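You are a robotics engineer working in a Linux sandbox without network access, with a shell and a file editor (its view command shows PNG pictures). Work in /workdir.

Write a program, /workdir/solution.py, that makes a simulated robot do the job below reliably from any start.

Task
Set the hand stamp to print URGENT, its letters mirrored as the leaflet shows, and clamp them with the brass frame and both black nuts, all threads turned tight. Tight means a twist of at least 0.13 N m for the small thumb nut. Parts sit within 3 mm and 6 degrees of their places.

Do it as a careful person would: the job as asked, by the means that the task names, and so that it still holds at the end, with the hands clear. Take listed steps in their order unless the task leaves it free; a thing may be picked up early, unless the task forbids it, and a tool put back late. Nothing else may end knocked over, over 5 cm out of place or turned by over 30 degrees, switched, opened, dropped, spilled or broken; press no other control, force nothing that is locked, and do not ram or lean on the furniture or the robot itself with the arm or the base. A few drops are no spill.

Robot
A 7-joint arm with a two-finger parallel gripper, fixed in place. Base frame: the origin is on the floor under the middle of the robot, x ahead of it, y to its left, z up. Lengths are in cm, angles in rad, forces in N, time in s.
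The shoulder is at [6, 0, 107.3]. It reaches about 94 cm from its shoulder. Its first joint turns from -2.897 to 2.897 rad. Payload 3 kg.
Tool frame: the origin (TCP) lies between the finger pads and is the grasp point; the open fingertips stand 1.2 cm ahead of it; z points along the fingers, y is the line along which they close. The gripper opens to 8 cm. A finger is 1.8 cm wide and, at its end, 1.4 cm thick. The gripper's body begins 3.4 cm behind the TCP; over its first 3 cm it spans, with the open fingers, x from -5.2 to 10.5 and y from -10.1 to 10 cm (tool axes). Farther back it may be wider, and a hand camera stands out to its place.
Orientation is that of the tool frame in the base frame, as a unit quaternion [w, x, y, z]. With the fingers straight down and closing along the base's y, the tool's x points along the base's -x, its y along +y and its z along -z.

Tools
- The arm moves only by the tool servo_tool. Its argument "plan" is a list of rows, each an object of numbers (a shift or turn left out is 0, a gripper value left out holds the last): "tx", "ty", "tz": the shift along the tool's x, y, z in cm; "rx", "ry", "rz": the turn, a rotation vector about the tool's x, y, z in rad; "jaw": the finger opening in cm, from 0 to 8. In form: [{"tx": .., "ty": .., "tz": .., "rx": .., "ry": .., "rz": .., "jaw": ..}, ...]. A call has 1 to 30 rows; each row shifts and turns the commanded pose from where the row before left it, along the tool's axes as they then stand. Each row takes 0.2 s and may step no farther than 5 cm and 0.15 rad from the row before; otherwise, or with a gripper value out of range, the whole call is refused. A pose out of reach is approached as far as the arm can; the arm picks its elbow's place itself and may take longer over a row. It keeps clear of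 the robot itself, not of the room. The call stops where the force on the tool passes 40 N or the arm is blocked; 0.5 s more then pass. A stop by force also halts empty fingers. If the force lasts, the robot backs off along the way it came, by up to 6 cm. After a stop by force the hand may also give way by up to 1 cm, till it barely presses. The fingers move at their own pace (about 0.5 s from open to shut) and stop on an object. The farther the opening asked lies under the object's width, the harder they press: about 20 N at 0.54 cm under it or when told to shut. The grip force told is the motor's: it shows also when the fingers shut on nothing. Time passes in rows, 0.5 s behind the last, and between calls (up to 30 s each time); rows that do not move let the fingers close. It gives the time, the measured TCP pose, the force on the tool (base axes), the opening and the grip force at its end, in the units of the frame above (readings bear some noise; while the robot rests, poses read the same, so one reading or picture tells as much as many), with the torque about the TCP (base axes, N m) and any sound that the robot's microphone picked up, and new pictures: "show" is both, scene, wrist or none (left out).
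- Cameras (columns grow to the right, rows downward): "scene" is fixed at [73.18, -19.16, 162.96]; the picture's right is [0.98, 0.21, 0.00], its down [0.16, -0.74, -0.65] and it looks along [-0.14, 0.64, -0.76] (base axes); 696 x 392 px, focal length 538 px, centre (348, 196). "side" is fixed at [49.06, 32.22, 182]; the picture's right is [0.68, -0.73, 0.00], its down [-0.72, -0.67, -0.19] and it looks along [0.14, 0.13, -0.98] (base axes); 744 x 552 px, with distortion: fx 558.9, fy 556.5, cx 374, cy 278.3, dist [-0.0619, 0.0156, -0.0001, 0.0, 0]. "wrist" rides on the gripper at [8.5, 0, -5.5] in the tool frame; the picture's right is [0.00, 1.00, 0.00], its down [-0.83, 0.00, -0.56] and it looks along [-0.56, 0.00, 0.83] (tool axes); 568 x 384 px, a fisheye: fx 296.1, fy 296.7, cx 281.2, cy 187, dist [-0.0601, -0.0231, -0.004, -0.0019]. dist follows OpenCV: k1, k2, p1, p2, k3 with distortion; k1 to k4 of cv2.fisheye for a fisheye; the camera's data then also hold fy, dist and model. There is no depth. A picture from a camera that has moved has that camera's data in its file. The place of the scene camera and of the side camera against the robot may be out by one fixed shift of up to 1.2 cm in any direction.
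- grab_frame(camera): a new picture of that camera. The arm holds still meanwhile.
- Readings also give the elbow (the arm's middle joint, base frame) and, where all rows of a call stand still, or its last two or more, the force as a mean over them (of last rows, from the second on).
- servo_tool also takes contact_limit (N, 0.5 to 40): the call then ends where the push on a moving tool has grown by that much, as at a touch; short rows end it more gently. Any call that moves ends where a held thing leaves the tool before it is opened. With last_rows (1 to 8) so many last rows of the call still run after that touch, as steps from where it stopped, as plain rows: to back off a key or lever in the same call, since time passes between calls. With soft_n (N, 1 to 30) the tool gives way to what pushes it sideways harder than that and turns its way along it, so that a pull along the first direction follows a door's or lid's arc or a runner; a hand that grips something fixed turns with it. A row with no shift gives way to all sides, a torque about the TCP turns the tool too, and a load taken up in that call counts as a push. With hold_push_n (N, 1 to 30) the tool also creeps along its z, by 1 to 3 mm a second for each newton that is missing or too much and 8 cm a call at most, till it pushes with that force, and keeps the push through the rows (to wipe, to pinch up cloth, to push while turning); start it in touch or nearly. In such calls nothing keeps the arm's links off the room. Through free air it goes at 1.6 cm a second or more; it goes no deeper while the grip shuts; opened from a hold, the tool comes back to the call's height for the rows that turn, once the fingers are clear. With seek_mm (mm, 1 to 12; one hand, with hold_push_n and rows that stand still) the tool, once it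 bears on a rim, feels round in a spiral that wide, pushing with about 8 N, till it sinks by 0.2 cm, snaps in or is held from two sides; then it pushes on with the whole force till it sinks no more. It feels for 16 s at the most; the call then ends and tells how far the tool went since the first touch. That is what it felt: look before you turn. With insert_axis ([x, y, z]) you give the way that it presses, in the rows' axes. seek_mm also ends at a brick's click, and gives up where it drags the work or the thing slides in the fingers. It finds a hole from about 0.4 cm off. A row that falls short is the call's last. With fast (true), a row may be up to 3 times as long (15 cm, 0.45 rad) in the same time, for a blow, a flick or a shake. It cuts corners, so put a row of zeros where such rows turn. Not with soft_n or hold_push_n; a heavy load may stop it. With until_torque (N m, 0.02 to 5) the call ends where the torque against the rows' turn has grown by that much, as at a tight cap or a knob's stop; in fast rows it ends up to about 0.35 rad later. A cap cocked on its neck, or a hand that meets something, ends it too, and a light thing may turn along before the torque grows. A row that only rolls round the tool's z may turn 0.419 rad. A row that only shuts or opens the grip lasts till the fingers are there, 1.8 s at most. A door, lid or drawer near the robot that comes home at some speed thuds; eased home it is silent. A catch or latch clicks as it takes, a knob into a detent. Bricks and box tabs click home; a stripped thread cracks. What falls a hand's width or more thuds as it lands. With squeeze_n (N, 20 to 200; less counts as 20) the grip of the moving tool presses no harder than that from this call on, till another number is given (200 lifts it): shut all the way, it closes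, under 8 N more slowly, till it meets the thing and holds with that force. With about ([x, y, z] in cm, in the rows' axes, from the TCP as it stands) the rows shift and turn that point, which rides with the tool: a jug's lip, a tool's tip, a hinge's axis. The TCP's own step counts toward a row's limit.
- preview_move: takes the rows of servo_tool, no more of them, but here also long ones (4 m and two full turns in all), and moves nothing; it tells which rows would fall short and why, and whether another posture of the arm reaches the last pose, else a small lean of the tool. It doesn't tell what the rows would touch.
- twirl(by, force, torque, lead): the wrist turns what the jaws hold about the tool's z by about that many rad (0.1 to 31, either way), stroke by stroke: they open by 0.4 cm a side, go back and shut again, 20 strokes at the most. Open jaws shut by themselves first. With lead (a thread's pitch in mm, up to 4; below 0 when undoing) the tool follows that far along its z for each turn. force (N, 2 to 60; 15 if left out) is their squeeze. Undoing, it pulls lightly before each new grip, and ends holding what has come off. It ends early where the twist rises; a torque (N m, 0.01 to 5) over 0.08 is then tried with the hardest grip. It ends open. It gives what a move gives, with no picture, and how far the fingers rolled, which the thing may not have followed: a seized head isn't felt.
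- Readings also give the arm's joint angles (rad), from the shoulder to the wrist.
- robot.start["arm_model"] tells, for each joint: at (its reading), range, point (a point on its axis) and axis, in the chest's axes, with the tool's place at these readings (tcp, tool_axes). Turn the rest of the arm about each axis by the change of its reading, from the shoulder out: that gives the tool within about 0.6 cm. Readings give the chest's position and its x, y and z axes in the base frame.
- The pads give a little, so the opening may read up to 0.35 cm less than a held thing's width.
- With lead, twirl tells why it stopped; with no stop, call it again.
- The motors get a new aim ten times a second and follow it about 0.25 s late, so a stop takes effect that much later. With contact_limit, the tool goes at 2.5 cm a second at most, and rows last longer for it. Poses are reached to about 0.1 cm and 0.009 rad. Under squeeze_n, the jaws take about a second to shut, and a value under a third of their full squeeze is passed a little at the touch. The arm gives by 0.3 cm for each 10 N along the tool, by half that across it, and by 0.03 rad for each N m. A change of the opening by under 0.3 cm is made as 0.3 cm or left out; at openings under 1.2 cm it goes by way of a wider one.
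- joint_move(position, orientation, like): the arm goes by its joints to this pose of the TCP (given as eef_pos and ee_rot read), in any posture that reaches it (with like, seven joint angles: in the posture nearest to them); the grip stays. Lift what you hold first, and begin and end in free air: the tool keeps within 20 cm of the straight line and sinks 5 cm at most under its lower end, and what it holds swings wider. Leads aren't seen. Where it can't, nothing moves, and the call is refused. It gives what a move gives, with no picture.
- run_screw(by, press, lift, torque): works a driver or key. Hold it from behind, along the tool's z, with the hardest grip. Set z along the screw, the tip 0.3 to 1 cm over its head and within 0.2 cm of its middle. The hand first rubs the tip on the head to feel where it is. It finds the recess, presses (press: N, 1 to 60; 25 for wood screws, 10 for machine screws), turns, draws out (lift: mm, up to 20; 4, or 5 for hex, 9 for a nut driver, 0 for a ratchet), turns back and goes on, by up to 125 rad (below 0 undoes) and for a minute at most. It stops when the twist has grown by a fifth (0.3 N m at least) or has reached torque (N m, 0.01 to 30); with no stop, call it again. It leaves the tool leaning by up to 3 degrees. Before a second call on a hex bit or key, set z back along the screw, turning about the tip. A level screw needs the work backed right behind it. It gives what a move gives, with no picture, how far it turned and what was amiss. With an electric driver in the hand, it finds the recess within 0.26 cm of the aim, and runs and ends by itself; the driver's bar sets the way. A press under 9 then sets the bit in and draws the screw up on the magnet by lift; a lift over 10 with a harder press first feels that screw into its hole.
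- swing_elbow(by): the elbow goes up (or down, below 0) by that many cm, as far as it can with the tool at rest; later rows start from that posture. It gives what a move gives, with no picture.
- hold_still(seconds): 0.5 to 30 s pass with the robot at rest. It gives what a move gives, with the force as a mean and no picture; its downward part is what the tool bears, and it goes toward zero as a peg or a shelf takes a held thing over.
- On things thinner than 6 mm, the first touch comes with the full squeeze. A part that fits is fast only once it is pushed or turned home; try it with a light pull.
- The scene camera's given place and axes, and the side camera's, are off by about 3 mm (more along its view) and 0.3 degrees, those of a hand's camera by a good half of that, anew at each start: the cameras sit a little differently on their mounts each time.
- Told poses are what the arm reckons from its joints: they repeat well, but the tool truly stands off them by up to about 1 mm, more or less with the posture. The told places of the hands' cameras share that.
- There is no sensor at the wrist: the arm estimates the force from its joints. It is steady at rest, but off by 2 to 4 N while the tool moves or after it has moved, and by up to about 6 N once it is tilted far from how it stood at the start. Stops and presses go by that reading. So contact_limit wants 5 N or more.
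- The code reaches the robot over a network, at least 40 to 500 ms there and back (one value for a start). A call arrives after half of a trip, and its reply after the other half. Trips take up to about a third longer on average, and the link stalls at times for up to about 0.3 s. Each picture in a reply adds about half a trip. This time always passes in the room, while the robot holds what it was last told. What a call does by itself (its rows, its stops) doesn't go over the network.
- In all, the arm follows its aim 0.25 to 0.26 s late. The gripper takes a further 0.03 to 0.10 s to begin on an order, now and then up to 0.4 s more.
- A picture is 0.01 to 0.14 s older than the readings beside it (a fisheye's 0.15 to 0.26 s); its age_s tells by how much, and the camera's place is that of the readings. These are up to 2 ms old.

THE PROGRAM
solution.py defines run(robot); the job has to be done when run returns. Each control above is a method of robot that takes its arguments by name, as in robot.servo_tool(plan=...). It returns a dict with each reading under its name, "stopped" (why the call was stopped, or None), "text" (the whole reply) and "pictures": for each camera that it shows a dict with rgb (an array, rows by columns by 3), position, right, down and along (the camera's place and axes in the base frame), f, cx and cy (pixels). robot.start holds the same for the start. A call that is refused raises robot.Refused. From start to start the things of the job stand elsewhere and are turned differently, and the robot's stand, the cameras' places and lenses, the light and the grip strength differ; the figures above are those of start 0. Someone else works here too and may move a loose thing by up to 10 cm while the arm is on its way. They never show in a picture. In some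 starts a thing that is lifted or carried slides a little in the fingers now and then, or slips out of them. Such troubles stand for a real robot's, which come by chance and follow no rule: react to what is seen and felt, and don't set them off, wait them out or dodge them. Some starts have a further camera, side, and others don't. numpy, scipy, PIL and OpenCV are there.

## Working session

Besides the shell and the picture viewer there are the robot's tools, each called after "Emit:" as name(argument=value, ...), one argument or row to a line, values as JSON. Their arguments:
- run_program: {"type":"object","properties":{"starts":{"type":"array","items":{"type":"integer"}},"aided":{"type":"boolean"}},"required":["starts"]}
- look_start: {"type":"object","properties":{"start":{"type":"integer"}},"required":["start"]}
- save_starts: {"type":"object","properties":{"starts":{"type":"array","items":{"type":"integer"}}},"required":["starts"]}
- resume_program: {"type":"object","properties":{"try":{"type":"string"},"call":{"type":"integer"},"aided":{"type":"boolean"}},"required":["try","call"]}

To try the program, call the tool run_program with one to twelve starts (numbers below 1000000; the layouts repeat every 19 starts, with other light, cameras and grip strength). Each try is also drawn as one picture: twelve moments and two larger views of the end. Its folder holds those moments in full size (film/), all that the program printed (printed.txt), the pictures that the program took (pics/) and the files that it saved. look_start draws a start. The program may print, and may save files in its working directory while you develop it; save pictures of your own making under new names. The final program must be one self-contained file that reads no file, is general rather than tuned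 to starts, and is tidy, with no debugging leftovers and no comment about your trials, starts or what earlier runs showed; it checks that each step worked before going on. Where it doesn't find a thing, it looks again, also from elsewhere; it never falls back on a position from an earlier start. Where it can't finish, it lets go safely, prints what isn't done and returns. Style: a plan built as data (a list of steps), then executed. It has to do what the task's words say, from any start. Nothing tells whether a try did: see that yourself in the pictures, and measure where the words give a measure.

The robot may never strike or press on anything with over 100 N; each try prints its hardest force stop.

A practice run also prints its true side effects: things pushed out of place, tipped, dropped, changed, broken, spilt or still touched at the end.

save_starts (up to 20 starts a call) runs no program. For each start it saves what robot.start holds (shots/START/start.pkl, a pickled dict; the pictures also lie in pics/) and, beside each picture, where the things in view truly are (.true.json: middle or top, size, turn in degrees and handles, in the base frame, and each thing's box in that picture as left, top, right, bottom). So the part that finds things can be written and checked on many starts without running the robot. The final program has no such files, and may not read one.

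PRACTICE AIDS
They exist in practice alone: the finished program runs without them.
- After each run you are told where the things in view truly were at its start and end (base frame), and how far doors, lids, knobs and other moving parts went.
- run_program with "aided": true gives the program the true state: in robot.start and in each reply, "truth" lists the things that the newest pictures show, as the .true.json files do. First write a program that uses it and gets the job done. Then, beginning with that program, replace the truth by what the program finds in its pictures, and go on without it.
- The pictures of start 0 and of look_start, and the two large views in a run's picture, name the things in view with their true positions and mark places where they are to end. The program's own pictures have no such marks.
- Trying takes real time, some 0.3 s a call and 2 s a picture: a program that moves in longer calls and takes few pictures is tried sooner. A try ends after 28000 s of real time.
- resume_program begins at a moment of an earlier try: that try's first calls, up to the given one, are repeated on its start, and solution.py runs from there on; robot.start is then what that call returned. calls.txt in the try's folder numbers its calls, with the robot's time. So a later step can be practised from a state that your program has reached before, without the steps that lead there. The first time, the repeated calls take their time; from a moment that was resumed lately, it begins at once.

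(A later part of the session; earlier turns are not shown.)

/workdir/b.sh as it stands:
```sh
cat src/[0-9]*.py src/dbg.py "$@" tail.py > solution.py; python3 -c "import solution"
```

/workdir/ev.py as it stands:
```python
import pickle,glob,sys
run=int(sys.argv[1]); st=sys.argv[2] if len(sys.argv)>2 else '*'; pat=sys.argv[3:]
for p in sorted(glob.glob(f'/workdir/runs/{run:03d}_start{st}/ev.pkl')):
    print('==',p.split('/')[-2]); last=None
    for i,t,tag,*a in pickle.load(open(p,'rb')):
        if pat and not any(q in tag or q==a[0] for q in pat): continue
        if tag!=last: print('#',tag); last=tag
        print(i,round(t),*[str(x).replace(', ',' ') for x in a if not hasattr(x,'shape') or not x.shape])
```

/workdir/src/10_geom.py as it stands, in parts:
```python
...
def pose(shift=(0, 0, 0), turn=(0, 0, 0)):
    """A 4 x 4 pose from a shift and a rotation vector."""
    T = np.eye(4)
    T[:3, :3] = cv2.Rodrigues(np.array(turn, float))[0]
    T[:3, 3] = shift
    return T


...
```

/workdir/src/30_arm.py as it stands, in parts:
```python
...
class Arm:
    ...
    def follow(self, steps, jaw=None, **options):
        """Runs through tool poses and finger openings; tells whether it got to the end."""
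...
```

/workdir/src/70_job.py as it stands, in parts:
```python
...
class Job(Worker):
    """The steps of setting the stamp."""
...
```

Emit:
run_program(
  starts=[71,90,76,86,93,77],
  aided=true,
)

```text
start 71: the program ran to its end; ended at 837 s after 415 calls; force stops 0; side effects: none; picture: runs/040_start71/film.png
truly, at the start (base frame, cm): letter u block middle [40.2, 49.4, 75.2], turned -45.0 degrees; letter r block middle [48.9, 55.3, 75.2], turned 110.0 degrees; letter g block middle [53.8, 46.2, 75.2], turned 75.0 degrees; letter e block middle [58.4, 22.7, 75.2], turned -180.0 degrees; letter n block middle [57.1, 61.0, 75.2], turned 104.0 degrees; letter t block middle [46.5, 45.8, 75.2], turned -80.0 degrees; brass frame middle [67.2, 26.8, 75.6], turned -49.0 degrees; small thumb nut middle [48.1, 31.0, 74.5], turned -11.0 degrees; small thumb nut middle [67.2, 12.7, 74.5], turned 39.0 degrees; letter f block middle [44.4, 38.3, 75.2], turned -39.0 degrees; letter c block middle [53.8, 39.5, 75.2], turned -49.0 degrees; stamp holder middle [69.3, 43.1, 79.5], turned -45.0 degrees; frame rest middle [67.2, 26.8, 74.7], turned -49.0 degrees; red tape gun middle [37.1, 63.1, 76.9], turned 55.0 degrees
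truly, at the end (base frame, cm): letter u block middle [72.4, 39.9, 82.6], turned -45.0 degrees; letter r block middle [71.2, 41.1, 82.6], turned -45.0 degrees; letter g block middle [69.9, 42.4, 82.6], turned -45.0 degrees; letter e block middle [68.7, 43.6, 82.6], turned -45.0 degrees; letter n block middle [67.5, 44.9, 82.6], turned 135.0 degrees; letter t block middle [66.2, 46.2, 82.6], turned -45.0 degrees; brass frame middle [69.3, 43.0, 82.4], turned -45.0 degrees; small thumb nut middle [63.7, 48.8, 83.1], turned -161.0 degrees; small thumb nut middle [75.0, 37.4, 83.1], turned -18.0 degrees; stamp holder middle [69.3, 43.1, 79.5], turned -45.0 degrees; frame rest middle [67.2, 26.8, 74.7], turned -49.0 degrees; letter c block middle [53.8, 39.5, 75.2], turned -49.0 degrees; stamp leaflet middle [79.5, 65.8, 87.3], turned -36.0 degrees; letter f block middle [44.4, 38.3, 75.2], turned -39.0 degrees; sender label middle [92.3, 20.4, 80.5], turned 45.0 degrees; green seal middle [95.9, 16.0, 80.6], turned -45.0 degrees
truly, parts that move: white carton right wall turns from 90 (shut) to 0 (open) degrees: 2 at the start, 2 to 2 on the way, 2 at the end; white carton right bottom flap turns from 90 (shut) to 0 (open) degrees: -0 at the start, -0 to -0 on the way, -0 at the end; white carton right top flap turns from 90 (shut) to 0 (open) degrees: -0 at the start, -0 to -0 on the way, -0 at the end
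set the letter R: stopped in row 7: the held thing left the tool; the commanded pose is now the measured one
set on the right nut: stopped in row 4: the held thing left the tool; the commanded pose is now the measured one
set on the right nut: stopped in row 21: the held thing left the tool; the commanded pose is now the measured one
The nut stands still in the hardest grip and bears 0.29 N m.
set on the left nut: the nut slides down its stud, so it is upside down
The nut stands still in the hardest grip and bears 0.24 N m.
The stamp is set to URGENT and clamped.
t 837.4 calls 367 cpu 32

start 90: the program ran to its end; ended at 714 s after 325 calls; force stops 0; side effects: none; picture: runs/040_start90/film.png
truly, at the start (base frame, cm): letter u block middle [40.2, 49.4, 75.2], turned -45.0 degrees; letter r block middle [48.9, 55.3, 75.2], turned 110.0 degrees; letter g block middle [53.8, 46.2, 75.2], turned 75.0 degrees; letter e block middle [58.4, 22.7, 75.2], turned -180.0 degrees; letter n block middle [57.1, 61.0, 75.2], turned 104.0 degrees; letter t block middle [46.5, 45.8, 75.2], turned -80.0 degrees; brass frame middle [67.2, 26.8, 75.6], turned -49.0 degrees; small thumb nut middle [48.1, 31.0, 74.5], turned -11.0 degrees; small thumb nut middle [67.2, 12.7, 74.5], turned 39.0 degrees; red tape gun middle [37.1, 63.1, 76.9], turned 55.0 degrees; letter f block middle [44.4, 38.3, 75.2], turned -39.0 degrees; white carton right bottom flap middle [14.1, 72.1, 74.4], turned to -0.0 degrees (shut 90.0, open 0.0); white carton back bottom flap middle [11.4, 74.3, 75.1], turned to 0.0 degrees (shut 90.0, open 0.0)
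truly, at the end (base frame, cm): letter u block middle [72.3, 40.1, 82.6], turned -45.0 degrees; letter r block middle [71.1, 41.4, 82.6], turned -45.0 degrees; letter g block middle [69.8, 42.7, 82.6], turned -45.0 degrees; letter e block middle [68.6, 43.9, 82.6], turned -45.0 degrees; letter n block middle [67.4, 45.1, 82.6], turned 135.0 degrees; letter t block middle [66.1, 46.4, 82.6], turned -45.0 degrees; brass frame middle [69.3, 43.3, 82.4], turned -45.0 degrees; small thumb nut middle [74.9, 37.5, 83.1], turned -50.0 degrees; small thumb nut middle [63.6, 48.9, 83.1], turned 14.0 degrees; stamp holder middle [69.3, 43.2, 79.5], turned -45.0 degrees; frame rest middle [67.2, 26.8, 74.7], turned -49.0 degrees; letter c block middle [53.8, 39.5, 75.2], turned -49.0 degrees; stamp leaflet middle [79.5, 65.8, 87.3], turned -36.0 degrees; letter f block middle [44.4, 38.3, 75.2], turned -39.0 degrees; sender label middle [92.3, 20.4, 80.5], turned 45.0 degrees; green seal middle [95.9, 16.0, 80.6], turned -45.0 degrees
truly, parts that move: white carton right bottom flap turns from 90 (shut) to 0 (open) degrees: -0 at the start, -0 to -0 on the way, -0 at the end; white carton back bottom flap turns from 90 (shut) to 0 (open) degrees: 0 at the start, 0 to 0 on the way, 0 at the end; kraft envelope blank left flap turns from 180 (shut) to 0 (open) degrees: 21.1 at the start, 21.1 to 21.1 on the way, 21.1 at the end; white carton right wall turns from 90 (shut) to 0 (open) degrees: 2 at the start, 2 to 2 on the way, 2 at the end; white carton right top flap turns from 90 (shut) to 0 (open) degrees: -0 at the start, -0 to -0 on the way, -0 at the end
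The nut stands still in the hardest grip and bears 0.40 N m.
The nut stands still in the hardest grip and bears 0.34 N m.
The stamp is set to URGENT and clamped.
t 714.3 calls 294 cpu 23

start 76: the program ran to its end; ended at 976 s after 386 calls; force stops 0; side effects: none; picture: runs/040_start76/film.png
truly, at the start (base frame, cm): letter u block middle [65.1, 45.1, 75.2], turned 155.0 degrees; letter r block middle [45.9, 49.6, 75.2], turned 140.0 degrees; letter g block middle [55.5, 48.9, 75.2], turned 40.0 degrees; letter e block middle [63.8, 28.1, 75.2], turned 162.0 degrees; letter n block middle [59.7, 36.6, 75.2], turned 71.0 degrees; letter t block middle [67.2, 35.5, 75.2], turned -169.0 degrees; brass frame middle [79.7, 33.0, 75.6], turned -50.0 degrees; small thumb nut middle [72.3, 43.6, 74.5], turned 110.0 degrees; small thumb nut middle [68.0, 26.3, 74.5], turned 72.0 degrees; letter f block middle [51.5, 45.4, 75.2], turned -39.0 degrees
truly, at the end (base frame, cm): letter u block middle [79.5, 47.0, 82.6], turned -45.0 degrees; letter r block middle [78.2, 48.3, 82.6], turned -45.0 degrees; letter g block middle [77.0, 49.6, 82.6], turned -45.0 degrees; letter e block middle [75.8, 50.8, 82.6], turned -45.0 degrees; letter n block middle [74.6, 52.0, 82.6], turned 135.0 degrees; letter t block middle [73.3, 53.3, 82.6], turned -45.0 degrees; brass frame middle [76.3, 50.2, 82.4], turned -46.0 degrees; small thumb nut middle [82.0, 44.5, 83.1], turned 110.0 degrees; small thumb nut middle [70.8, 55.9, 83.1], turned 38.0 degrees; stamp holder middle [76.4, 50.2, 79.5], turned -45.0 degrees; letter c block middle [60.9, 46.6, 75.2], turned -49.0 degrees; letter f block middle [51.5, 45.4, 75.2], turned -39.0 degrees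; frame rest middle [79.7, 33.0, 74.7], turned -50.0 degrees; stamp leaflet middle [90.9, 71.1, 87.3], turned -53.0 degrees; red tape gun middle [44.2, 70.2, 76.9], turned 55.0 degrees; sender label middle [99.3, 27.5, 80.5], turned 45.0 degrees
truly, parts that move: white carton right bottom flap turns from 90 (shut) to 0 (open) degrees: -0 at the start, -0 to -0 on the way, -0 at the end; white carton right wall turns from 90 (shut) to 0 (open) degrees: 2 at the start, 2 to 2 on the way, 2 at the end
The nut stands still in the hardest grip and bears 0.24 N m.
The nut stands still in the hardest grip and bears 0.26 N m.
The stamp is set to URGENT and clamped.
t 975.9 calls 358 cpu 21

start 86: the program ran to its end; ended at 1100 s after 471 calls; force stops 0; side effects: none; picture: runs/040_start86/film.png
truly, at the start (base frame, cm): letter u block middle [64.3, 51.6, 75.2], turned 1.0 degrees; letter r block middle [66.3, 30.4, 75.2], turned 49.0 degrees; letter g block middle [71.3, 41.7, 75.2], turned -172.0 degrees; letter e block middle [59.0, 39.8, 75.2], turned -99.0 degrees; letter n block middle [62.5, 35.6, 75.2], turned 172.0 degrees; letter t block middle [55.6, 34.5, 75.2], turned 115.0 degrees; brass frame middle [78.6, 25.0, 75.6], turned -72.0 degrees; small thumb nut middle [68.1, 36.6, 74.5], turned 134.0 degrees; small thumb nut middle [69.7, 17.6, 74.5], turned 29.0 degrees; letter f block middle [55.0, 41.9, 75.2], turned -39.0 degrees
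truly, at the end (base frame, cm): letter u block middle [82.9, 43.6, 82.6], turned -45.0 degrees; letter r block middle [81.7, 44.8, 82.6], turned -45.0 degrees; letter g block middle [80.5, 46.1, 82.6], turned -45.0 degrees; letter e block middle [79.2, 47.4, 82.6], turned -45.0 degrees; letter n block middle [78.0, 48.6, 82.6], turned -45.0 degrees; letter t block middle [76.8, 49.9, 82.6], turned -45.0 degrees; brass frame middle [79.8, 46.7, 82.4], turned -46.0 degrees; small thumb nut middle [85.5, 41.0, 83.1], turned 134.0 degrees; small thumb nut middle [74.3, 52.4, 83.1], turned -126.0 degrees; stamp holder middle [79.9, 46.7, 79.5], turned -45.0 degrees; letter c block middle [64.4, 43.1, 75.2], turned -49.0 degrees; letter f block middle [55.0, 41.9, 75.2], turned -39.0 degrees; stamp leaflet middle [92.3, 63.7, 87.3], turned -56.0 degrees; frame rest middle [78.6, 25.0, 74.7], turned -72.0 degrees; red tape gun middle [47.7, 66.7, 76.9], turned 55.0 degrees; sender label middle [102.9, 24.0, 80.5], turned 45.0 degrees
truly, parts that move: white carton right bottom flap turns from 90 (shut) to 0 (open) degrees: -0 at the start, -0 to -0 on the way, -0 at the end; white carton back bottom flap turns from 90 (shut) to 0 (open) degrees: 0 at the start, 0 to 0 on the way, 0 at the end; white carton right wall turns from 90 (shut) to 0 (open) degrees: 2 at the start, 2 to 2 on the way, 2 at the end; white carton back wall turns from 90 (shut) to 0 (open) degrees: 178 at the start, 178 to 178 on the way, 178 at the end; white carton left bottom flap turns from 90 (shut) to 0 (open) degrees: 0 at the start, 0 to 0 on the way, 0 at the end; white carton front bottom flap turns from 90 (shut) to 0 (open) degrees: 0 at the start, 0 to 0 on the way, 0 at the end; white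 carton left wall turns from 90 (shut) to 0 (open) degrees: 2 at the start, 2 to 2 on the way, 2 at the end
tighten the right nut: stopped in row 26: the held thing left the tool; the commanded pose is now the measured one
The nut stands still in the hardest grip and bears 0.32 N m.
set on the left nut: stopped in row 13: the held thing left the tool; the commanded pose is now the measured one
set on the left nut: the nut slides down its stud, so it is upside down
The nut stands still in the hardest grip and bears 0.26 N m.
The stamp is set to URGENT and clamped.
t 1099.9 calls 422 cpu 33

start 93: the program ran to its end; ended at 880 s after 367 calls; force stops 0; side effects: none; picture: runs/040_start93/film.png
truly, at the start (base frame, cm): letter u block middle [53.2, 57.1, 75.2], turned -2.0 degrees; letter r block middle [57.1, 54.3, 75.2], turned -46.0 degrees; letter g block middle [59.9, 34.5, 75.2], turned 89.0 degrees; letter e block middle [75.6, 36.6, 75.2], turned 51.0 degrees; letter n block middle [67.3, 25.3, 75.2], turned -36.0 degrees; letter t block middle [53.9, 38.4, 75.2], turned -32.0 degrees; brass frame middle [73.0, 28.5, 75.6], turned -41.0 degrees; small thumb nut middle [66.4, 45.4, 74.5], turned 90.0 degrees; small thumb nut middle [72.1, 19.9, 74.5], turned -157.0 degrees; letter f block middle [51.5, 45.4, 75.2], turned -39.0 degrees
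truly, at the end (base frame, cm): letter u block middle [79.5, 47.1, 82.6], turned -46.0 degrees; letter r block middle [78.2, 48.3, 82.6], turned -46.0 degrees; letter g block middle [77.0, 49.6, 82.6], turned -46.0 degrees; letter e block middle [75.8, 50.8, 82.6], turned -46.0 degrees; letter n block middle [74.6, 52.1, 82.6], turned 134.0 degrees; letter t block middle [73.3, 53.4, 82.6], turned -46.0 degrees; brass frame middle [76.3, 50.2, 82.4], turned -46.0 degrees; small thumb nut middle [82.0, 44.5, 83.1], turned 91.0 degrees; small thumb nut middle [70.8, 55.9, 83.1], turned -156.0 degrees; stamp holder middle [76.4, 50.2, 79.5], turned -45.0 degrees; letter c block middle [60.9, 46.6, 75.2], turned -49.0 degrees; stamp leaflet middle [88.7, 59.9, 87.3], turned -50.0 degrees; letter f block middle [51.5, 45.4, 75.2], turned -39.0 degrees; frame rest middle [73.0, 28.5, 74.7], turned -41.0 degrees; red tape gun middle [44.2, 70.2, 76.9], turned 55.0 degrees; sender label middle [99.3, 27.5, 80.5], turned 45.0 degrees
truly, parts that move: white carton right wall turns from 90 (shut) to 0 (open) degrees: 2 at the start, 2 to 2 on the way, 2 at the end; white carton right bottom flap turns from 90 (shut) to 0 (open) degrees: -0 at the start, -0 to -0 on the way, -0 at the end
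The nut stands still in the hardest grip and bears 0.35 N m.
The nut stands still in the hardest grip and bears 0.20 N m.
The stamp is set to URGENT and clamped.
t 880.2 calls 337 cpu 21

start 77: the program ran to its end; ended at 671 s after 300 calls; force stops 0; side effects: none; picture: runs/040_start77/film.png
truly, at the start (base frame, cm): letter u block middle [32.4, 51.9, 75.2], turned 103.0 degrees; letter r block middle [54.9, 23.4, 75.2], turned 63.0 degrees; letter g block middle [69.1, 30.1, 75.2], turned -14.0 degrees; letter e block middle [50.2, 28.5, 75.2], turned -24.0 degrees; letter n block middle [48.4, 24.4, 75.2], turned -145.0 degrees; letter t block middle [31.0, 44.8, 75.2], turned -143.0 degrees; brass frame middle [59.6, 29.5, 75.6], turned -34.0 degrees; small thumb nut middle [46.7, 36.7, 74.5], turned -86.0 degrees; small thumb nut middle [41.9, 27.6, 74.5], turned 112.0 degrees
truly, at the end (base frame, cm): letter u block middle [61.8, 43.4, 82.6], turned -45.0 degrees; letter r block middle [60.5, 44.7, 82.6], turned -45.0 degrees; letter g block middle [59.3, 46.0, 82.6], turned -45.0 degrees; letter e block middle [58.0, 47.2, 82.6], turned -45.0 degrees; letter n block middle [56.8, 48.4, 82.6], turned 135.0 degrees; letter t block middle [55.5, 49.7, 82.6], turned -45.0 degrees; brass frame middle [58.7, 46.5, 82.4], turned -45.0 degrees; small thumb nut middle [64.3, 40.9, 83.1], turned -118.0 degrees; small thumb nut middle [53.0, 52.3, 83.1], turned 78.0 degrees; stamp holder middle [58.7, 46.6, 79.5], turned -45.0 degrees; stamp leaflet middle [70.4, 57.4, 87.3], turned -39.0 degrees; frame rest middle [59.6, 29.5, 74.7], turned -34.0 degrees; letter c block middle [43.2, 43.1, 75.2], turned -49.0 degrees;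 letter f block middle [33.8, 41.9, 75.2], turned -39.0 degrees; sender label middle [81.7, 24.0, 80.5], turned 45.0 degrees; green seal middle [85.3, 19.6, 80.6], turned -45.0 degrees
truly, parts that move: white carton right bottom flap turns from 90 (shut) to 0 (open) degrees: -0 at the start, -0 to -0 on the way, -0 at the end; white carton back bottom flap turns from 90 (shut) to 0 (open) degrees: 0 at the start, 0 to 0 on the way, 0 at the end; white carton right wall turns from 90 (shut) to 0 (open) degrees: 2 at the start, 2 to 2 on the way, 2 at the end
The nut stands still in the hardest grip and bears 0.24 N m.
The nut stands still in the hardest grip and bears 0.31 N m.
The stamp is set to URGENT and clamped.
t 671.4 calls 274 cpu 22
```

```bash
cd /workdir && python3 chk.py 40; python3 ev.py 040 86 nut | head -90
```

```text
== 71 (L14) t=837 grip=25.9
    34 set the letter R stop stopped in row 7: the held thing left the tool; the commanded pose is 
    34 set the letter R TROUBLE stopped in row 7: the held thing left the tool; the commanded pose is 
    158 set on the right nut stop stopped in row 4: the held thing left the tool; the commanded pose is 
    158 set on the right nut TROUBLE stopped in row 4: the held thing left the tool; the commanded pose is 
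    169 set on the right nut stop stopped in row 21: the held thing left the tool; the commanded pose is
    169 set on the right nut TROUBLE stopped in row 21: the held thing left the tool; the commanded pose is
    258 set on the left nut TROUBLE the nut slides down its stud, so it is upside down
    302 set on the left nut stop stopped in row 10: the force on the tool changed by as much as was ask
    right lean 0 past 29.0 z 83.1;    left lean 0 past 29.0 z 83.1; refit shares 0.93 0.56
== 76 (L0) t=976 grip=34.8
    12 set the letter U shift U
    right lean 45 past 4.0 z 83.1;    left lean 45 past 33.0 z 83.1; refit shares 0.99 0.65
== 77 (L1) t=671 grip=25.9
    right lean 0 past 33.0 z 83.1;    left lean 0 past 34.0 z 83.1; refit shares 0.92 0.6
== 86 (L10) t=1100 grip=36.7
    25 set the letter U shift U
    74 set the letter G shift G
    84 set the letter G stop stopped in row 7: the force on the tool changed by as much as was aske
    220 tighten the right nut stop stopped in row 26: the held thing left the tool; the commanded pose is
    220 tighten the right nut TROUBLE stopped in row 26: the held thing left the tool; the commanded pose is
    265 set on the left nut stop stopped in row 13: the held thing left the tool; the commanded pose is
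    265 set on the left nut TROUBLE stopped in row 13: the held thing left the tool; the commanded pose is
    287 set on the left nut TROUBLE the nut slides down its stud, so it is upside down
    304 set on the left nut shift nut on its rim
    right lean 45 past 1.0 z 83.1;    left lean 45 past 31.0 z 83.1; refit shares 0.0 0.45
== 90 (L14) t=714 grip=42.7
    230 set on the left nut stop stopped in row 10: the force on the tool changed by as much as was ask
    right lean 0 past 40.0 z 83.1;    left lean 0 past 41.0 z 83.1; refit shares 0.94 0.64
== 93 (L17) t=880 grip=26.8
    12 set the letter U shift U
    72 set the letter E shift E
    75 set the letter E shift E
    172 set on the right nut stop stopped in row 10: the force on the tool changed by as much as was ask
    right lean 45 past 357.0 z 83.1;    left lean 45 past 30.0 z 83.1; refit shares 0.99 0.54
== 040_start86
# set on the right nut
176 353 take nut grip x-0.1 yaw-105 lean45 skew0 [-1.27 -15.41 -8.2 0.0 0.0 -0.09]
177 354 take [-0.01 -0.02 0.0 0.0 0.0 0.0] 1.0
180 358 fit_held [-0.01 -0.03 0.06 -1.54 -0.01 0.0] 0.88
183 365 fit_held [0.0 -0.02 -0.13 -0.55 0.0 -0.0] 0.75
183 365 follow_frame [-0.03 0.07 0.0 0.0 0.0 0.05] 0.77
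188 372 release [8.06 -0.05 0.77 -0.09 -0.02 -0.03] [3.3 -2.5 -1.7]
191 376 find_placed [0.06 -0.03 -0.08 0.0 0.0 -0.0] 0.78
191 376 find_placed [0.06 -0.06 0.2 0.0 0.0 -0.0] 0.75
# tighten the right nut
193 378 follow_frame [0.06 0.02 0.0 0.0 0.0 0.13] 0.59
220 582 stop stopped in row 26: the held thing left the tool; the commanded pose is [85.68 41.19 85.18] [1.7 -0.9 -1.0] 0.15
220 582 TROUBLE stopped in row 26: the held thing left the tool; the commanded pose is now the m
223 587 follow_frame [-0.06 -0.14 0.0 0.0 0.0 -0.03] 0.58
238 641 twist 0.28 [2.08 2.06 2.04 2.02 2.0 2.02] 36.0
247 660 twist 0.28 [2.08 2.06 2.04 2.01 2.01 2.02] 35.6
256 679 twist 0.41 [2.08 2.06 2.04 2.02 2.01 2.02] 35.8
258 682 find_placed [-0.0 -0.02 -0.08 0.0 0.0 -0.0] 0.81
258 682 find_placed [0.01 -0.0 -0.36 0.0 0.0 -0.0] 0.78
# set on the left nut
259 685 take nut grip x-0.0 yaw-105 lean25 skew0 [13.28 -27.77 -8.2 0.0 0.0 -0.24]
260 686 take [-0.02 -0.03 0.0 0.0 0.0 0.0] 1.0
263 690 fit_held [-0.01 -0.03 -0.03 0.87 -0.02 -0.0] 0.84
265 695 stop stopped in row 13: the held thing left the tool; the commanded pose is [68.06 42.56 79.93] [1.3 1.4 -0.7] -0.25
265 695 TROUBLE stopped in row 13: the held thing left the tool; the commanded pose is now the m
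270 703 take nut grip x-0.0 yaw-105 lean25 skew0 [-3.09 -15.51 -8.2 0.0 0.0 -0.24]
271 704 take [0.01 -0.03 0.0 0.0 0.0 0.0] 1.0
274 709 fit_held [-0.01 -0.02 -0.04 1.26 -0.03 -0.0] 0.75
277 715 fit_held [-0.0 -0.0 -0.04 0.37 -0.01 -0.0] 0.84
277 715 follow_frame [-0.11 0.0 0.0 0.0 0.0 -0.7] 0.46
282 722 release [-7.97 0.02 0.65 0.35 -0.01 -0.02] [2.3 0.0 -1.5]
285 725 find_placed [-0.02 0.01 -0.54 0.0 0.0 -0.0] 0.86
285 725 find_placed [-0.03 -0.02 -0.18 0.0 0.0 -0.0] 0.86
287 728 find_placed [-0.02 0.01 -0.38 0.0 0.0 -0.0] 0.86
287 728 find_placed [-0.02 0.02 -0.12 0.0 0.0 -0.0] 0.86
287 728 TROUBLE the nut slides down its stud so it is upside down
289 732 take nut grip x0.5 yaw0 lean45 skew0 [-7.97 0.01 0.4 -0.0 -0.0 -135.0]
290 732 take [-0.01 -0.04 0.0 0.0 0.0 0.0] 0.83
293 737 fit_held [0.01 0.01 -0.09 -0.01 -0.86 -0.0] 0.56
294 738 set_down [3.0 -11.0 -7.19 71.68 -41.38 102.37]
296 746 fit_held [-0.0 -0.02 0.02 0.03 0.09 -0.0] 0.72
298 749 release [2.99 -11.02 -7.13 71.52 -41.47 102.35] [0.7 2.9 -2.6]
300 752 search nut [3.7 -12.4 -8.2]
302 756 match 0.52 nut on its rim [82.73 63.02 74.0 0.0 0.0 162.0]
302 756 match 0.98 nut on its rim [73.92 36.1 74.0 0.0 0.0 72.0]
302 756 match 0.87 nut on its rim [96.25 42.3 74.0 0.0 0.0 144.0]
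304 761 match 0.98 nut on its rim [73.92 36.1 74.0 0.0 0.0 74.53]
304 761 shift nut on its rim
305 766 take nut on its rim grip x-0.0 yaw0 lean-0 skew0 [3.53 -11.66 -8.2 0.0 0.0 120.0]
309 772 fit_held [0.0 0.0 0.0 -0.0 -0.0 0.0] 0.0
310 773 set_down [3.0 -15.0 -8.2 0.0 0.0 180.0]
312 777 fit_held [0.0 0.0 0.0 0.0 -0.0 0.0] 0.0
314 780 release [3.03 -14.99 -8.17 -0.13 0.02 -179.69] [0.9 1.8 -1.3]
317 786 take nut on its rim grip x0.5 yaw0 lean45 skew0 [3.0 -15.0 -8.2 0.0 0.0 180.0]
321 792 fit_held [0.0 0.0 0.0 0.0 0.0 0.0] 0.0
322 793 set_down [-0.0 -15.0 -7.73 88.17 -23.62 125.92]
324 798 fit_held [0.0 0.0 0.0 -0.0 -0.0 -0.0] 0.0
326 801 release [-0.02 -14.93 -7.64 88.11 -23.65 125.88] [2.5 2.7 -0.3]
328 804 search nut [1.6 -15.9 -8.2]
330 808 match 0.78 nut on its rim [69.38 35.39 74.0 0.0 0.0 108.0]
331 813 take nut grip x-0.0 yaw-105 lean25 skew0 [0.89 -15.38 -8.2 0.0 0.0 0.47]
332 814 take [-0.02 -0.05 0.0 0.0 0.0 0.0] 0.97
335 818 fit_held [-0.01 -0.02 -0.08 1.12 -0.02 -0.0] 0.91
338 824 fit_held [-0.01 -0.03 -0.06 0.35 -0.02 -0.0] 0.81
338 824 follow_frame [-0.04 0.03 0.0 0.0 0.0 0.07] 0.45
343 831 release [-7.88 -0.01 0.84 -0.09 -0.01 -0.26] [0.1 -1.5 -0.7]
346 835 find_placed [0.05 -0.05 -0.09 0.0 0.0 0.0] 0.92
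346 835 find_placed [0.04 -0.08 0.27 0.0 0.0 0.0] 0.89
# tighten the left nut
348 838 follow_frame [0.03 0.01 0.0 0.0 0.0 0.06] 0.57
397 1057 twist 0.19 [2.04 2.04 2.04 2.04 2.06 2.07 2.08 2.08 2.06 2.04 2.02 2.01] 36.1
406 1075 twist 0.23 [2.04 2.02 2.01 2.02 2.04 2.06] 36.1
416 1094 twist 0.36 [2.04 2.02 2.01 2.01 2.04 2.05 2.07] 35.9
418 1096 find_placed [0.03 -0.0 -0.15 0.0 0.0 0.0] 0.83
418 1096 find_placed [0.04 0.01 -0.42 0.0 0.0 0.0] 0.81
```

View /workdir/runs/040_start86/film.png

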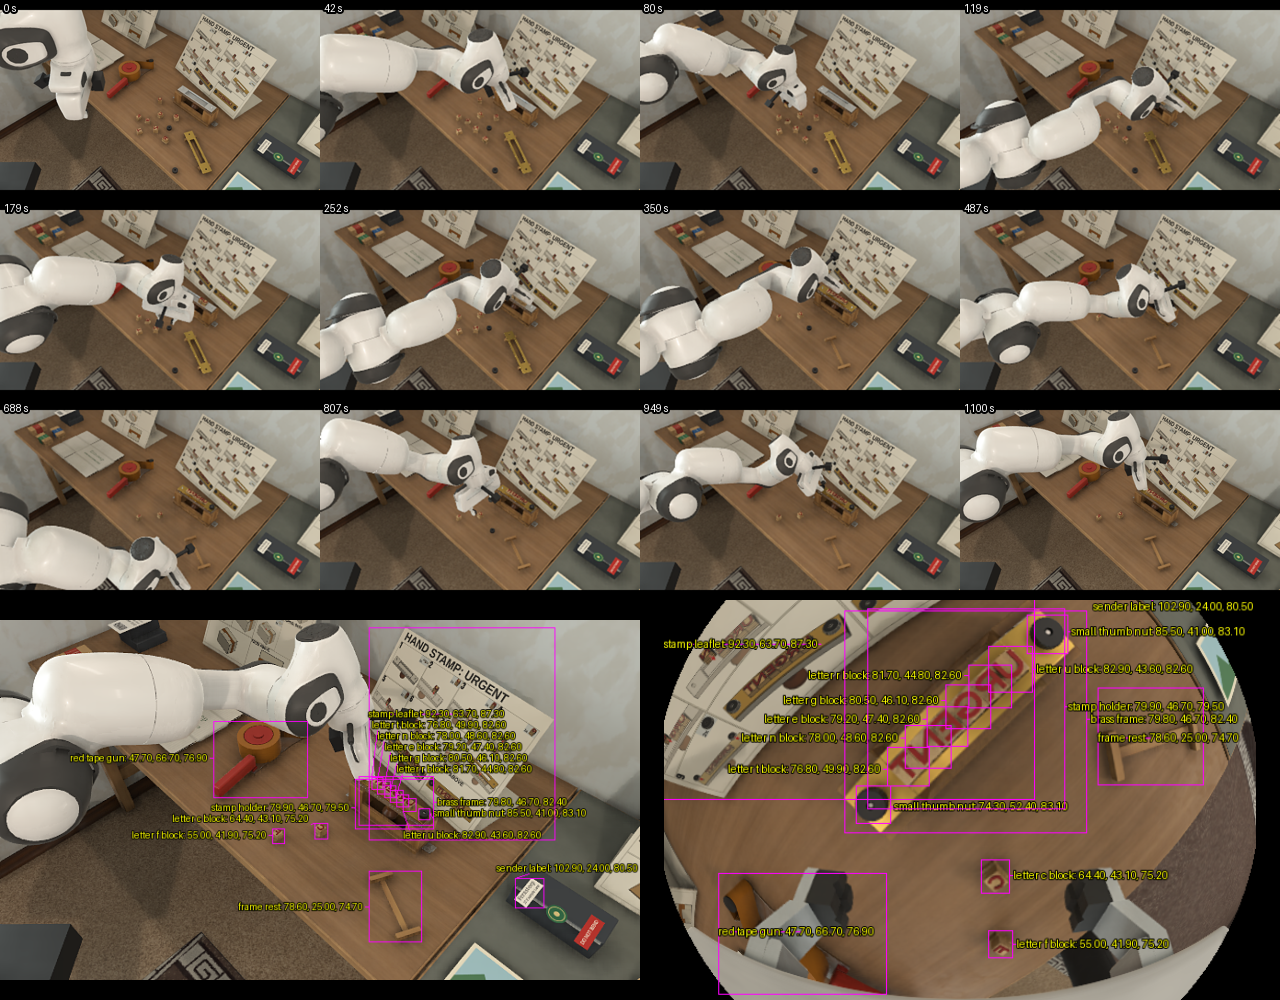

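```bash
cd /workdir && for r in 32 33 34 36 37 40; do python3 chk.py $r 2>/dev/null | grep -E "^==|past" | paste - - | cut -c1-150; done; python3 ev.py 040 '*' twist | grep -v '^#' | cut -c1-120
```

```text
== 57 (L0) t=1146 grip=37.7	    right lean 45 past 40.0 z 83.1;    left lean 45 past 34.0 z 83.1; refit shares 0.99 0.6
== 61 (L4) t=1745 grip=31.9	    right lean 45 past 1.0 z 83.1;    left lean 45 past 48.0 z 83.1; refit shares 0.98 0.1
== 64 (L7) t=266 grip=30.5	== 67 (L10) t=1626 grip=37.8
    right lean 45 past 32.0 z 83.1;    left lean 45 past 45.0 z 83.1; refit shares 0.99 0.55	
== 58 (L1) t=634 grip=22.7	== 63 (L6) t=784 grip=36.6
    right lean 0 past 37.0 z 83.1;    left lean 0 past 39.0 z 83.1; refit shares 0.87 0.61	== 64 (L7) t=891 grip=31.0
    right lean 0 past 33.0 z 83.1;    left lean 0 past 118.0 z 83.1; refit shares 0.83 0.81	== 74 (L17) t=1082 grip=44.9
    right lean 45 past 1.0 z 83.1;    left lean 45 past 41.0 z 83.1; refit shares 0.99 0.54	
== 58 (L1) t=727 grip=22.8	    right lean 0 past 34.0 z 83.1;    left lean 0 past 33.0 z 83.1; refit shares 0.96 0.54
== 59 (L2) t=443 grip=34.6	== 60 (L3) t=844 grip=20.9
    right lean 0 past 32.0 z 83.1;    left lean 0 past 31.0 z 83.1; refit shares 0.96 0.61	== 62 (L5) t=715 grip=42.9
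    right lean 0 past 48.0 z 83.1;    left lean 0 past 49.0 z 83.1; refit shares 0.94 0.6	
== 59 (L2) t=808 grip=34.9	    right lean 0 past 36.0 z 83.1;    left lean 0 past 36.0 z 83.1; refit shares 0.91 0.64
== 65 (L8) t=1061 grip=22.9	    right lean 0 past 25.0 z 83.1;    left lean 0 past 34.0 z 83.1; refit shares 0.97 0.58
== 66 (L9) t=835 grip=22.8	    right lean 0 past 32.0 z 83.1;    left lean 0 past 34.0 z 83.1; refit shares 0.96 0.59
== 68 (L11) t=805 grip=33.8	    right lean 0 past 39.0 z 83.1;    left lean 0 past 39.0 z 83.1; refit shares 0.95 0.52
== 69 (L12) t=697 grip=26.7	    right lean 0 past 28.0 z 83.1;    left lean 0 past 29.0 z 83.1; refit shares 0.97 0.47
== 71 (L14) t=300 grip=25.9	== 72 (L15) t=765 grip=25.7
    right lean 0 past 32.0 z 83.1;    left lean 0 past 32.0 z 83.1; refit shares 0.97 0.68	== 73 (L16) t=742 grip=43.8
    right lean 0 past 44.0 z 83.1;    left lean 0 past 45.0 z 83.1; refit shares 0.97 0.55	== 75 (L18) t=920 grip=22.7
    right lean 0 past 31.0 z 83.1;    left lean 0 past 33.0 z 83.1; refit shares 0.86 0.31	== 89 (L13) t=877 grip=31.8
    right lean 45 past 32.0 z 83.1;    left lean 0 past 35.0 z 83.1; refit shares 0.93 0.66	
== 71 (L14) t=837 grip=25.9	    right lean 0 past 29.0 z 83.1;    left lean 0 past 29.0 z 83.1; refit shares 0.93 0.56
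== 76 (L0) t=976 grip=34.8	    right lean 45 past 4.0 z 83.1;    left lean 45 past 33.0 z 83.1; refit shares 0.99 0.65
== 77 (L1) t=671 grip=25.9	    right lean 0 past 33.0 z 83.1;    left lean 0 past 34.0 z 83.1; refit shares 0.92 0.6
== 86 (L10) t=1100 grip=36.7	    right lean 45 past 1.0 z 83.1;    left lean 45 past 31.0 z 83.1; refit shares 0.0 0.45
== 90 (L14) t=714 grip=42.7	    right lean 0 past 40.0 z 83.1;    left lean 0 past 41.0 z 83.1; refit shares 0.94 0.64
== 93 (L17) t=880 grip=26.8	    right lean 45 past 357.0 z 83.1;    left lean 45 past 30.0 z 83.1; refit shares 0.99 0.54
== 040_start71
216 484 twist 0.25 [2.12 2.12 2.09 2.07 2.05 2.07] 24.9
226 504 twist 0.31 [2.12 2.12 2.12 2.07 2.05 2.05 2.07] 24.5
236 525 twist 0.31 [2.12 2.12 2.12 2.09 2.05 2.05 2.07] 25.0
339 788 twist 0.24 [2.12 2.12 2.09 2.05 2.05 2.07] 25.4
349 808 twist 0.24 [2.12 2.12 2.09 2.07 2.05 2.05 2.09] 24.9
359 829 twist 0.23 [2.12 2.12 2.12 2.07 2.05 2.05 2.07] 24.6
== 040_start76
244 635 twist 0.09 [2.01 2.01 2.05 2.05 2.09] 33.9
252 653 twist 0.36 [2.01 2.01 2.05 2.05 2.09] 33.7
260 672 twist 0.27 [2.01 2.01 2.05 2.05 2.09] 34.0
326 921 twist 0.24 [2.09 2.05 2.01 2.01 2.01 2.01 2.01 2.01 2.01 2.05 2.09] 34.4
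339 945 twist 0.23 [2.05 2.09 2.09 2.09 2.05 2.01 2.01 2.01 2.01 2.05] 34.0
352 968 twist 0.3 [2.05 2.05 2.09 2.09 2.05 2.01 2.01 2.01 2.01 2.05] 34.1
== 040_start77
184 419 twist 0.25 [2.1 2.07 2.05 2.05 2.09 2.11] 25.2
193 439 twist 0.21 [2.11 2.09 2.05 2.05 2.07 2.11] 25.1
201 457 twist 0.25 [2.12 2.1 2.07 2.05 2.06] 25.2
247 623 twist 0.29 [2.06 2.1 2.12 2.12 2.11 2.08 2.05 2.05 2.09] 24.8
259 644 twist 0.35 [2.05 2.08 2.11 2.12 2.12 2.1 2.07 2.05 2.07] 24.7
266 663 twist 0.29 [2.05 2.07 2.1 2.12] 25.0
== 040_start86
238 641 twist 0.28 [2.08 2.06 2.04 2.02 2.0 2.02] 36.0
247 660 twist 0.28 [2.08 2.06 2.04 2.01 2.01 2.02] 35.6
256 679 twist 0.41 [2.08 2.06 2.04 2.02 2.01 2.02] 35.8
397 1057 twist 0.19 [2.04 2.04 2.04 2.04 2.06 2.07 2.08 2.08 2.06 2.04 2.02 2.01] 36.1
406 1075 twist 0.23 [2.04 2.02 2.01 2.02 2.04 2.06] 36.1
416 1094 twist 0.36 [2.04 2.02 2.01 2.01 2.04 2.05 2.07] 35.9
== 040_start90
195 448 twist 0.31 [2.01 2.04 2.04 2.04 2.04 2.04 2.07 2.1] 41.6
205 469 twist 0.42 [2.1 2.1 2.07 2.04 2.04 2.04 2.07] 41.9
215 490 twist 0.46 [2.1 2.1 2.07 2.04 2.04 2.04 2.07] 42.1
262 661 twist 0.32 [2.07 2.04 2.04 2.01 2.04 2.04 2.04 2.07] 42.2
274 683 twist 0.31 [2.07 2.1 2.1 2.07 2.04 2.04 2.04 2.04 2.07] 41.9
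286 705 twist 0.39 [2.07 2.1 2.1 2.1 2.07 2.04 2.04 2.04 2.07] 41.7
== 040_start93
231 564 twist 0.41 [2.11 2.11 2.09 2.05 2.05 2.03 2.03 2.05] 25.8
242 582 twist 0.25 [2.11 2.11 2.07 2.05 2.05 2.03 2.03 2.05] 25.8
253 601 twist 0.39 [2.11 2.11 2.07 2.05 2.05 2.03 2.03 2.05] 25.8
313 837 twist 0.18 [2.03 2.03 2.03 2.05 2.09] 26.2
322 856 twist 0.22 [2.05 2.03 2.03 2.05 2.07 2.09] 25.9
331 874 twist 0.21 [2.05 2.03 2.03 2.05 2.07 2.09] 25.7
```

```bash
cd /workdir && cat dev.py | head -60; cat mkres.py; ls runs
```

```text
import pickle,glob,sys
exec(''.join(open(f).read() for f in sorted(glob.glob('/workdir/src/[0-9]*.py'))))
np.set_printoptions(precision=3,suppress=True,linewidth=170,sign=' ',floatmode='fixed')
def load(run): return pickle.load(open(glob.glob(f'/workdir/runs/{run:03d}_*/log.pkl')[0],'rb'))
def start(s): return pickle.load(open(f'/workdir/shots/{s}/start.pkl','rb'))
def tool(r): return pose(r['eef_pos'], Rotation.from_quat(np.roll(r['ee_rot'], -1)).as_rotvec())
def view(r,mount=MOUNT):
    T=tool(r); return View(r['pictures']['wrist'],T@mount,[b.moved(T) for b in fingers(r['finger_gap'])+HAND[:1]])
def save(n,im): cv2.imwrite(f'/workdir/v/{n}.png',np.clip(im[...,::-1] if im.ndim==3 else im,0,255).astype(np.uint8))
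def ortho(v,T,hx,hy,st):
    uv=v.project(grid(T,hx,hy,st))[::-1].astype(np.float32); return cv2.remap(v.rgb,uv[...,0],uv[...,1],cv2.INTER_CUBIC)
def six(T): return np.r_[T[:3,3],turn_of(T)/DEG]
def tile(ims,cols):
    ims=list(ims)
    while len(ims)%cols: ims.append(ims[0]*0)
    return np.vstack([np.hstack(ims[i:i+cols]) for i in range(0,len(ims),cols)])
def logs(run): return {int(p.split('start')[1].split('/')[0]):pickle.load(open(p,'rb')) for p in sorted(glob.glob(f'/workdir/runs/{run:03d}_*/log.pkl'))}
def truth(L):
    o={}
    for t,r in L:
        for th in r.get('truth',[]):
            if 'yaw' in th and 'centre' in th: o[th['name']+(str(round(th['centre'][0]))if 'nut' in th['name'] else '')]=at(*th['centre'],th['yaw']*DEG)
    return o
import pickle,sys,zlib,base64
run,st,name=int(sys.argv[1]),sys.argv[2],sys.argv[3]; n=int(sys.argv[4]) if len(sys.argv)>4 else 99
S=[s for s in pickle.load(open(f'runs/{run:03d}_start{st}/st.pkl','rb')) if name in s[0]][0]
open('res.py','w').write(f'''
import zlib, base64
_k = [s[0] for s in PLAN].index({S[0]!r})
PLAN = [('restore', restore, _pk.loads(zlib.decompress(base64.b64decode({base64.b64encode(zlib.compress(pickle.dumps(S[2])))!r}))))] + PLAN[_k:_k+{n}]
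''')
print(f'{run:03d}_start{st}',S[1])
002_start18
003_start18
004_start18
005_start14
006_start18
007_start18
008_start18
009_start18
010_start18
011_start18
012_start18
013_start18
014_start18
015_start18
016_start18
017_start18
018_start19
018_start20
018_start21
018_start26
018_start29
018_start32
018_start36
019_start37
020_start38
020_start45
020_start51
021_start44
021_start48
021_start70
022_start44
023_start44
024_start44
025_start48
026_start48
027_start18
028_start22
028_start24
028_start27
028_start31
029_start22
030_start22
031_start22
032_start57
032_start61
032_start64
032_start67
033_start58
033_start63
033_start64
033_start74
034_start58
034_start59
034_start60
034_start62
035_start60
036_start59
036_start65
036_start66
036_start68
036_start69
037_start71
037_start72
037_start73
037_start75
037_start89
038_start75
039_start71
040_start71
040_start76
040_start77
040_start86
040_start90
040_start93
```

```bash
cd /workdir && python3 mkres.py 40 76 "tighten the right nut" 1 && cat > xc.py <<'EOF'

def _nut(self, tag):
    self.arm.follow([self.arm.aim], show='wrist')
    p = self.arm.pose[:2, 3]
    print(tag, [(th['yaw'], th['centre']) for th in self.arm.reply.get('truth', []) if 'nut' in th['name'] and 'centre' in th and np.linalg.norm(np.array(th['centre'][:2]) - p) < 3], self.arm.gap, self.arm.reply['ft_force'], self.arm.reply['ft_torque'])
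_cnt = [0]
_turn = Job.turn
def _turn2(self, steps):
    _cnt[0] += 1
    if _cnt[0] == 1:
        _nut(self, 'before')
        part = []
        for s in steps:
            part.append(s)
            if np.isscalar(s):
                if len(part) > 1: _turn(self, part[:-1]); _nut(self, 'moved')
                _turn(self, [s]); _nut(self, f'jaw {s}'); part = []
        return
    _turn(self, steps)
    if len(steps) > 1: _nut(self, f'call {_cnt[0]} {len(steps)}')
Job.turn = _turn2
EOF
sh b.sh res.py xc.py
```

```text
040_start76 215
```

Emit:
resume_program(
  try="040_start76",
  call=215,
  aided=true,
)

```text
start 76: the program ran to its end; ended at 736 s after 130 calls; force stops 0; side effects: none; picture: runs/041_start76/film.png
truly, at the start (base frame, cm): letter u block middle [65.1, 45.1, 75.2], turned 155.0 degrees; letter r block middle [45.9, 49.6, 75.2], turned 140.0 degrees; letter g block middle [55.5, 48.9, 75.2], turned 40.0 degrees; letter e block middle [63.8, 28.1, 75.2], turned 162.0 degrees; letter n block middle [59.7, 36.6, 75.2], turned 71.0 degrees; letter t block middle [67.2, 35.5, 75.2], turned -169.0 degrees; brass frame middle [79.7, 33.0, 75.6], turned -50.0 degrees; small thumb nut middle [72.3, 43.6, 74.5], turned 110.0 degrees; small thumb nut middle [68.0, 26.3, 74.5], turned 72.0 degrees; letter f block middle [51.5, 45.4, 75.2], turned -39.0 degrees
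truly, at the end (base frame, cm): letter u block middle [79.4, 47.2, 82.6], turned -45.0 degrees; letter r block middle [78.1, 48.4, 82.6], turned -45.0 degrees; letter g block middle [76.9, 49.7, 82.6], turned -45.0 degrees; letter e block middle [75.7, 50.9, 82.6], turned -45.0 degrees; letter n block middle [74.4, 52.2, 82.6], turned 135.0 degrees; letter t block middle [73.2, 53.4, 82.6], turned -45.0 degrees; brass frame middle [76.4, 50.2, 82.4], turned -46.0 degrees; small thumb nut middle [82.0, 44.6, 83.1], turned 110.0 degrees; small thumb nut middle [68.0, 26.3, 74.5], turned 72.0 degrees; stamp holder middle [76.4, 50.2, 79.5], turned -45.0 degrees; frame rest middle [79.7, 33.0, 74.7], turned -50.0 degrees; sender label middle [99.3, 27.5, 80.5], turned 45.0 degrees; letter c block middle [60.9, 46.6, 75.2], turned -49.0 degrees; stamp leaflet middle [90.9, 71.1, 87.3], turned -53.0 degrees; green seal middle [103.0, 23.1, 80.6], turned -45.0 degrees; sticker feeder middle [105.3, 25.4, 77.2], turned -45.0 degrees
truly, parts that move: white carton right bottom flap turns from 90 (shut) to 0 (open) degrees: -0 at the start, -0 to -0 on the way, -0 at the end; white carton right wall turns from 90 (shut) to 0 (open) degrees: 2 at the start, 2 to 2 on the way, 2 at the end
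5, 0.18, -0.16]
call 23 19 [(-76.0, [82.0, 44.6, 83.3])] 2.66 [0.4, -0.1, -0.8] [-0.06, 0.26, -0.13]
call 24 19 [(-130.0, [82.0, 44.6, 83.3])] 2.62 [1.1, -0.5, -1.5] [-0.09, 0.21, -0.15]
call 25 19 [(175.0, [82.0, 44.6, 83.3])] 2.62 [-0.6, -0.6, 0.4] [-0.02, 0.29, -0.15]
call 26 19 [(119.0, [82.0, 44.6, 83.3])] 2.62 [0.6, 0.0, -0.1] [-0.13, 0.29, -0.2]
call 27 19 [(65.0, [82.0, 44.6, 83.2])] 2.66 [1.2, -0.7, -0.3] [-0.05, 0.25, -0.16]
call 28 19 [(10.0, [82.0, 44.6, 83.2])] 2.62 [0.6, -0.1, -0.7] [-0.03, 0.14, -0.23]
call 29 19 [(-43.0, [82.0, 44.6, 83.2])] 2.55 [1.0, -0.8, -0.5] [-0.1, 0.25, -0.08]
call 30 19 [(-98.0, [82.0, 44.6, 83.2])] 2.62 [0.2, -1.5, 0.1] [0.02, 0.23, 0.0]
call 31 19 [(-159.0, [81.9, 44.6, 83.2])] 2.62 [0.0, -0.9, -1.1] [0.08, 0.09, -0.11]
call 32 19 [(144.0, [82.0, 44.6, 83.2])] 2.55 [0.9, -1.1, -0.5] [-0.06, 0.24, -0.05]
call 33 19 [(90.0, [82.0, 44.5, 83.2])] 2.62 [-0.8, -1.6, -0.1] [0.14, 0.23, -0.13]
call 34 19 [(34.0, [82.0, 44.6, 83.2])] 2.66 [0.9, 0.0, -0.3] [-0.17, 0.31, -0.08]
call 35 19 [(-20.0, [82.0, 44.5, 83.1])] 2.62 [0.8, -0.6, 0.0] [-0.05, 0.21, -0.15]
call 36 19 [(-75.0, [82.0, 44.5, 83.1])] 2.62 [0.4, -0.7, -1.3] [-0.04, 0.0, -0.12]
call 37 19 [(-130.0, [82.0, 44.6, 83.1])] 2.62 [0.4, -1.0, -0.9] [-0.07, 0.22, -0.21]
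call 38 19 [(175.0, [82.0, 44.5, 83.1])] 2.62 [0.1, -0.7, -1.2] [-0.07, 0.18, -0.17]
call 39 19 [(121.0, [82.0, 44.6, 83.1])] 2.62 [1.3, -1.0, 0.0] [-0.01, 0.27, -0.06]
call 40 19 [(109.0, [82.0, 44.5, 83.1])] 2.58 [-0.1, 0.3, -1.4] [-0.12, 0.11, -0.22]
call 41 19 [(110.0, [82.0, 44.5, 83.1])] 2.58 [1.5, -0.6, -0.7] [-0.13, 0.27, -0.16]
call 42 19 [(110.0, [82.0, 44.5, 83.1])] 2.58 [0.6, -1.1, -0.9] [0.07, 0.24, -0.08]
call 43 14 [(110.0, [82.0, 44.5, 83.1])] 2.01 [2.1, 1.5, -1.6] [-0.09, 0.17, -0.18]
call 48 11 [(110.0, [82.0, 44.6, 83.1])] 2.62 [1.3, 0.7, -0.2] [-0.17, 0.24, -0.17]
call 49 19 [(109.0, [82.0, 44.5, 83.1])] 2.58 [0.4, -0.1, -0.3] [-0.12, 0.23, -0.12]
call 50 14 [(109.0, [82.0, 44.5, 83.1])] 2.01 [-0.5, 0.0, -0.3] [-0.15, 0.15, -0.17]
call 55 11 [(110.0, [82.0, 44.6, 83.1])] 2.62 [0.6, -1.1, 0.2] [-0.06, 0.33, -0.01]
call 56 19 [(110.0, [82.0, 44.5, 83.1])] 2.58 [0.3, -1.4, 0.2] [-0.04, 0.23, -0.1]
call 57 14 [(110.0, [82.0, 44.6, 83.1])] 2.01 [0.0, 0.1, 2.1] [-0.12, 0.22, -0.12]
call 62 11 [(110.0, [82.0, 44.6, 83.1])] 2.55 [0.0, -0.8, -0.6] [-0.08, 0.05, -0.09]
The nut stands still in the hardest grip and bears 0.34 N m.
The stamp is set to URGENT and clamped.
t 736.2 calls 130 cpu 3
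```

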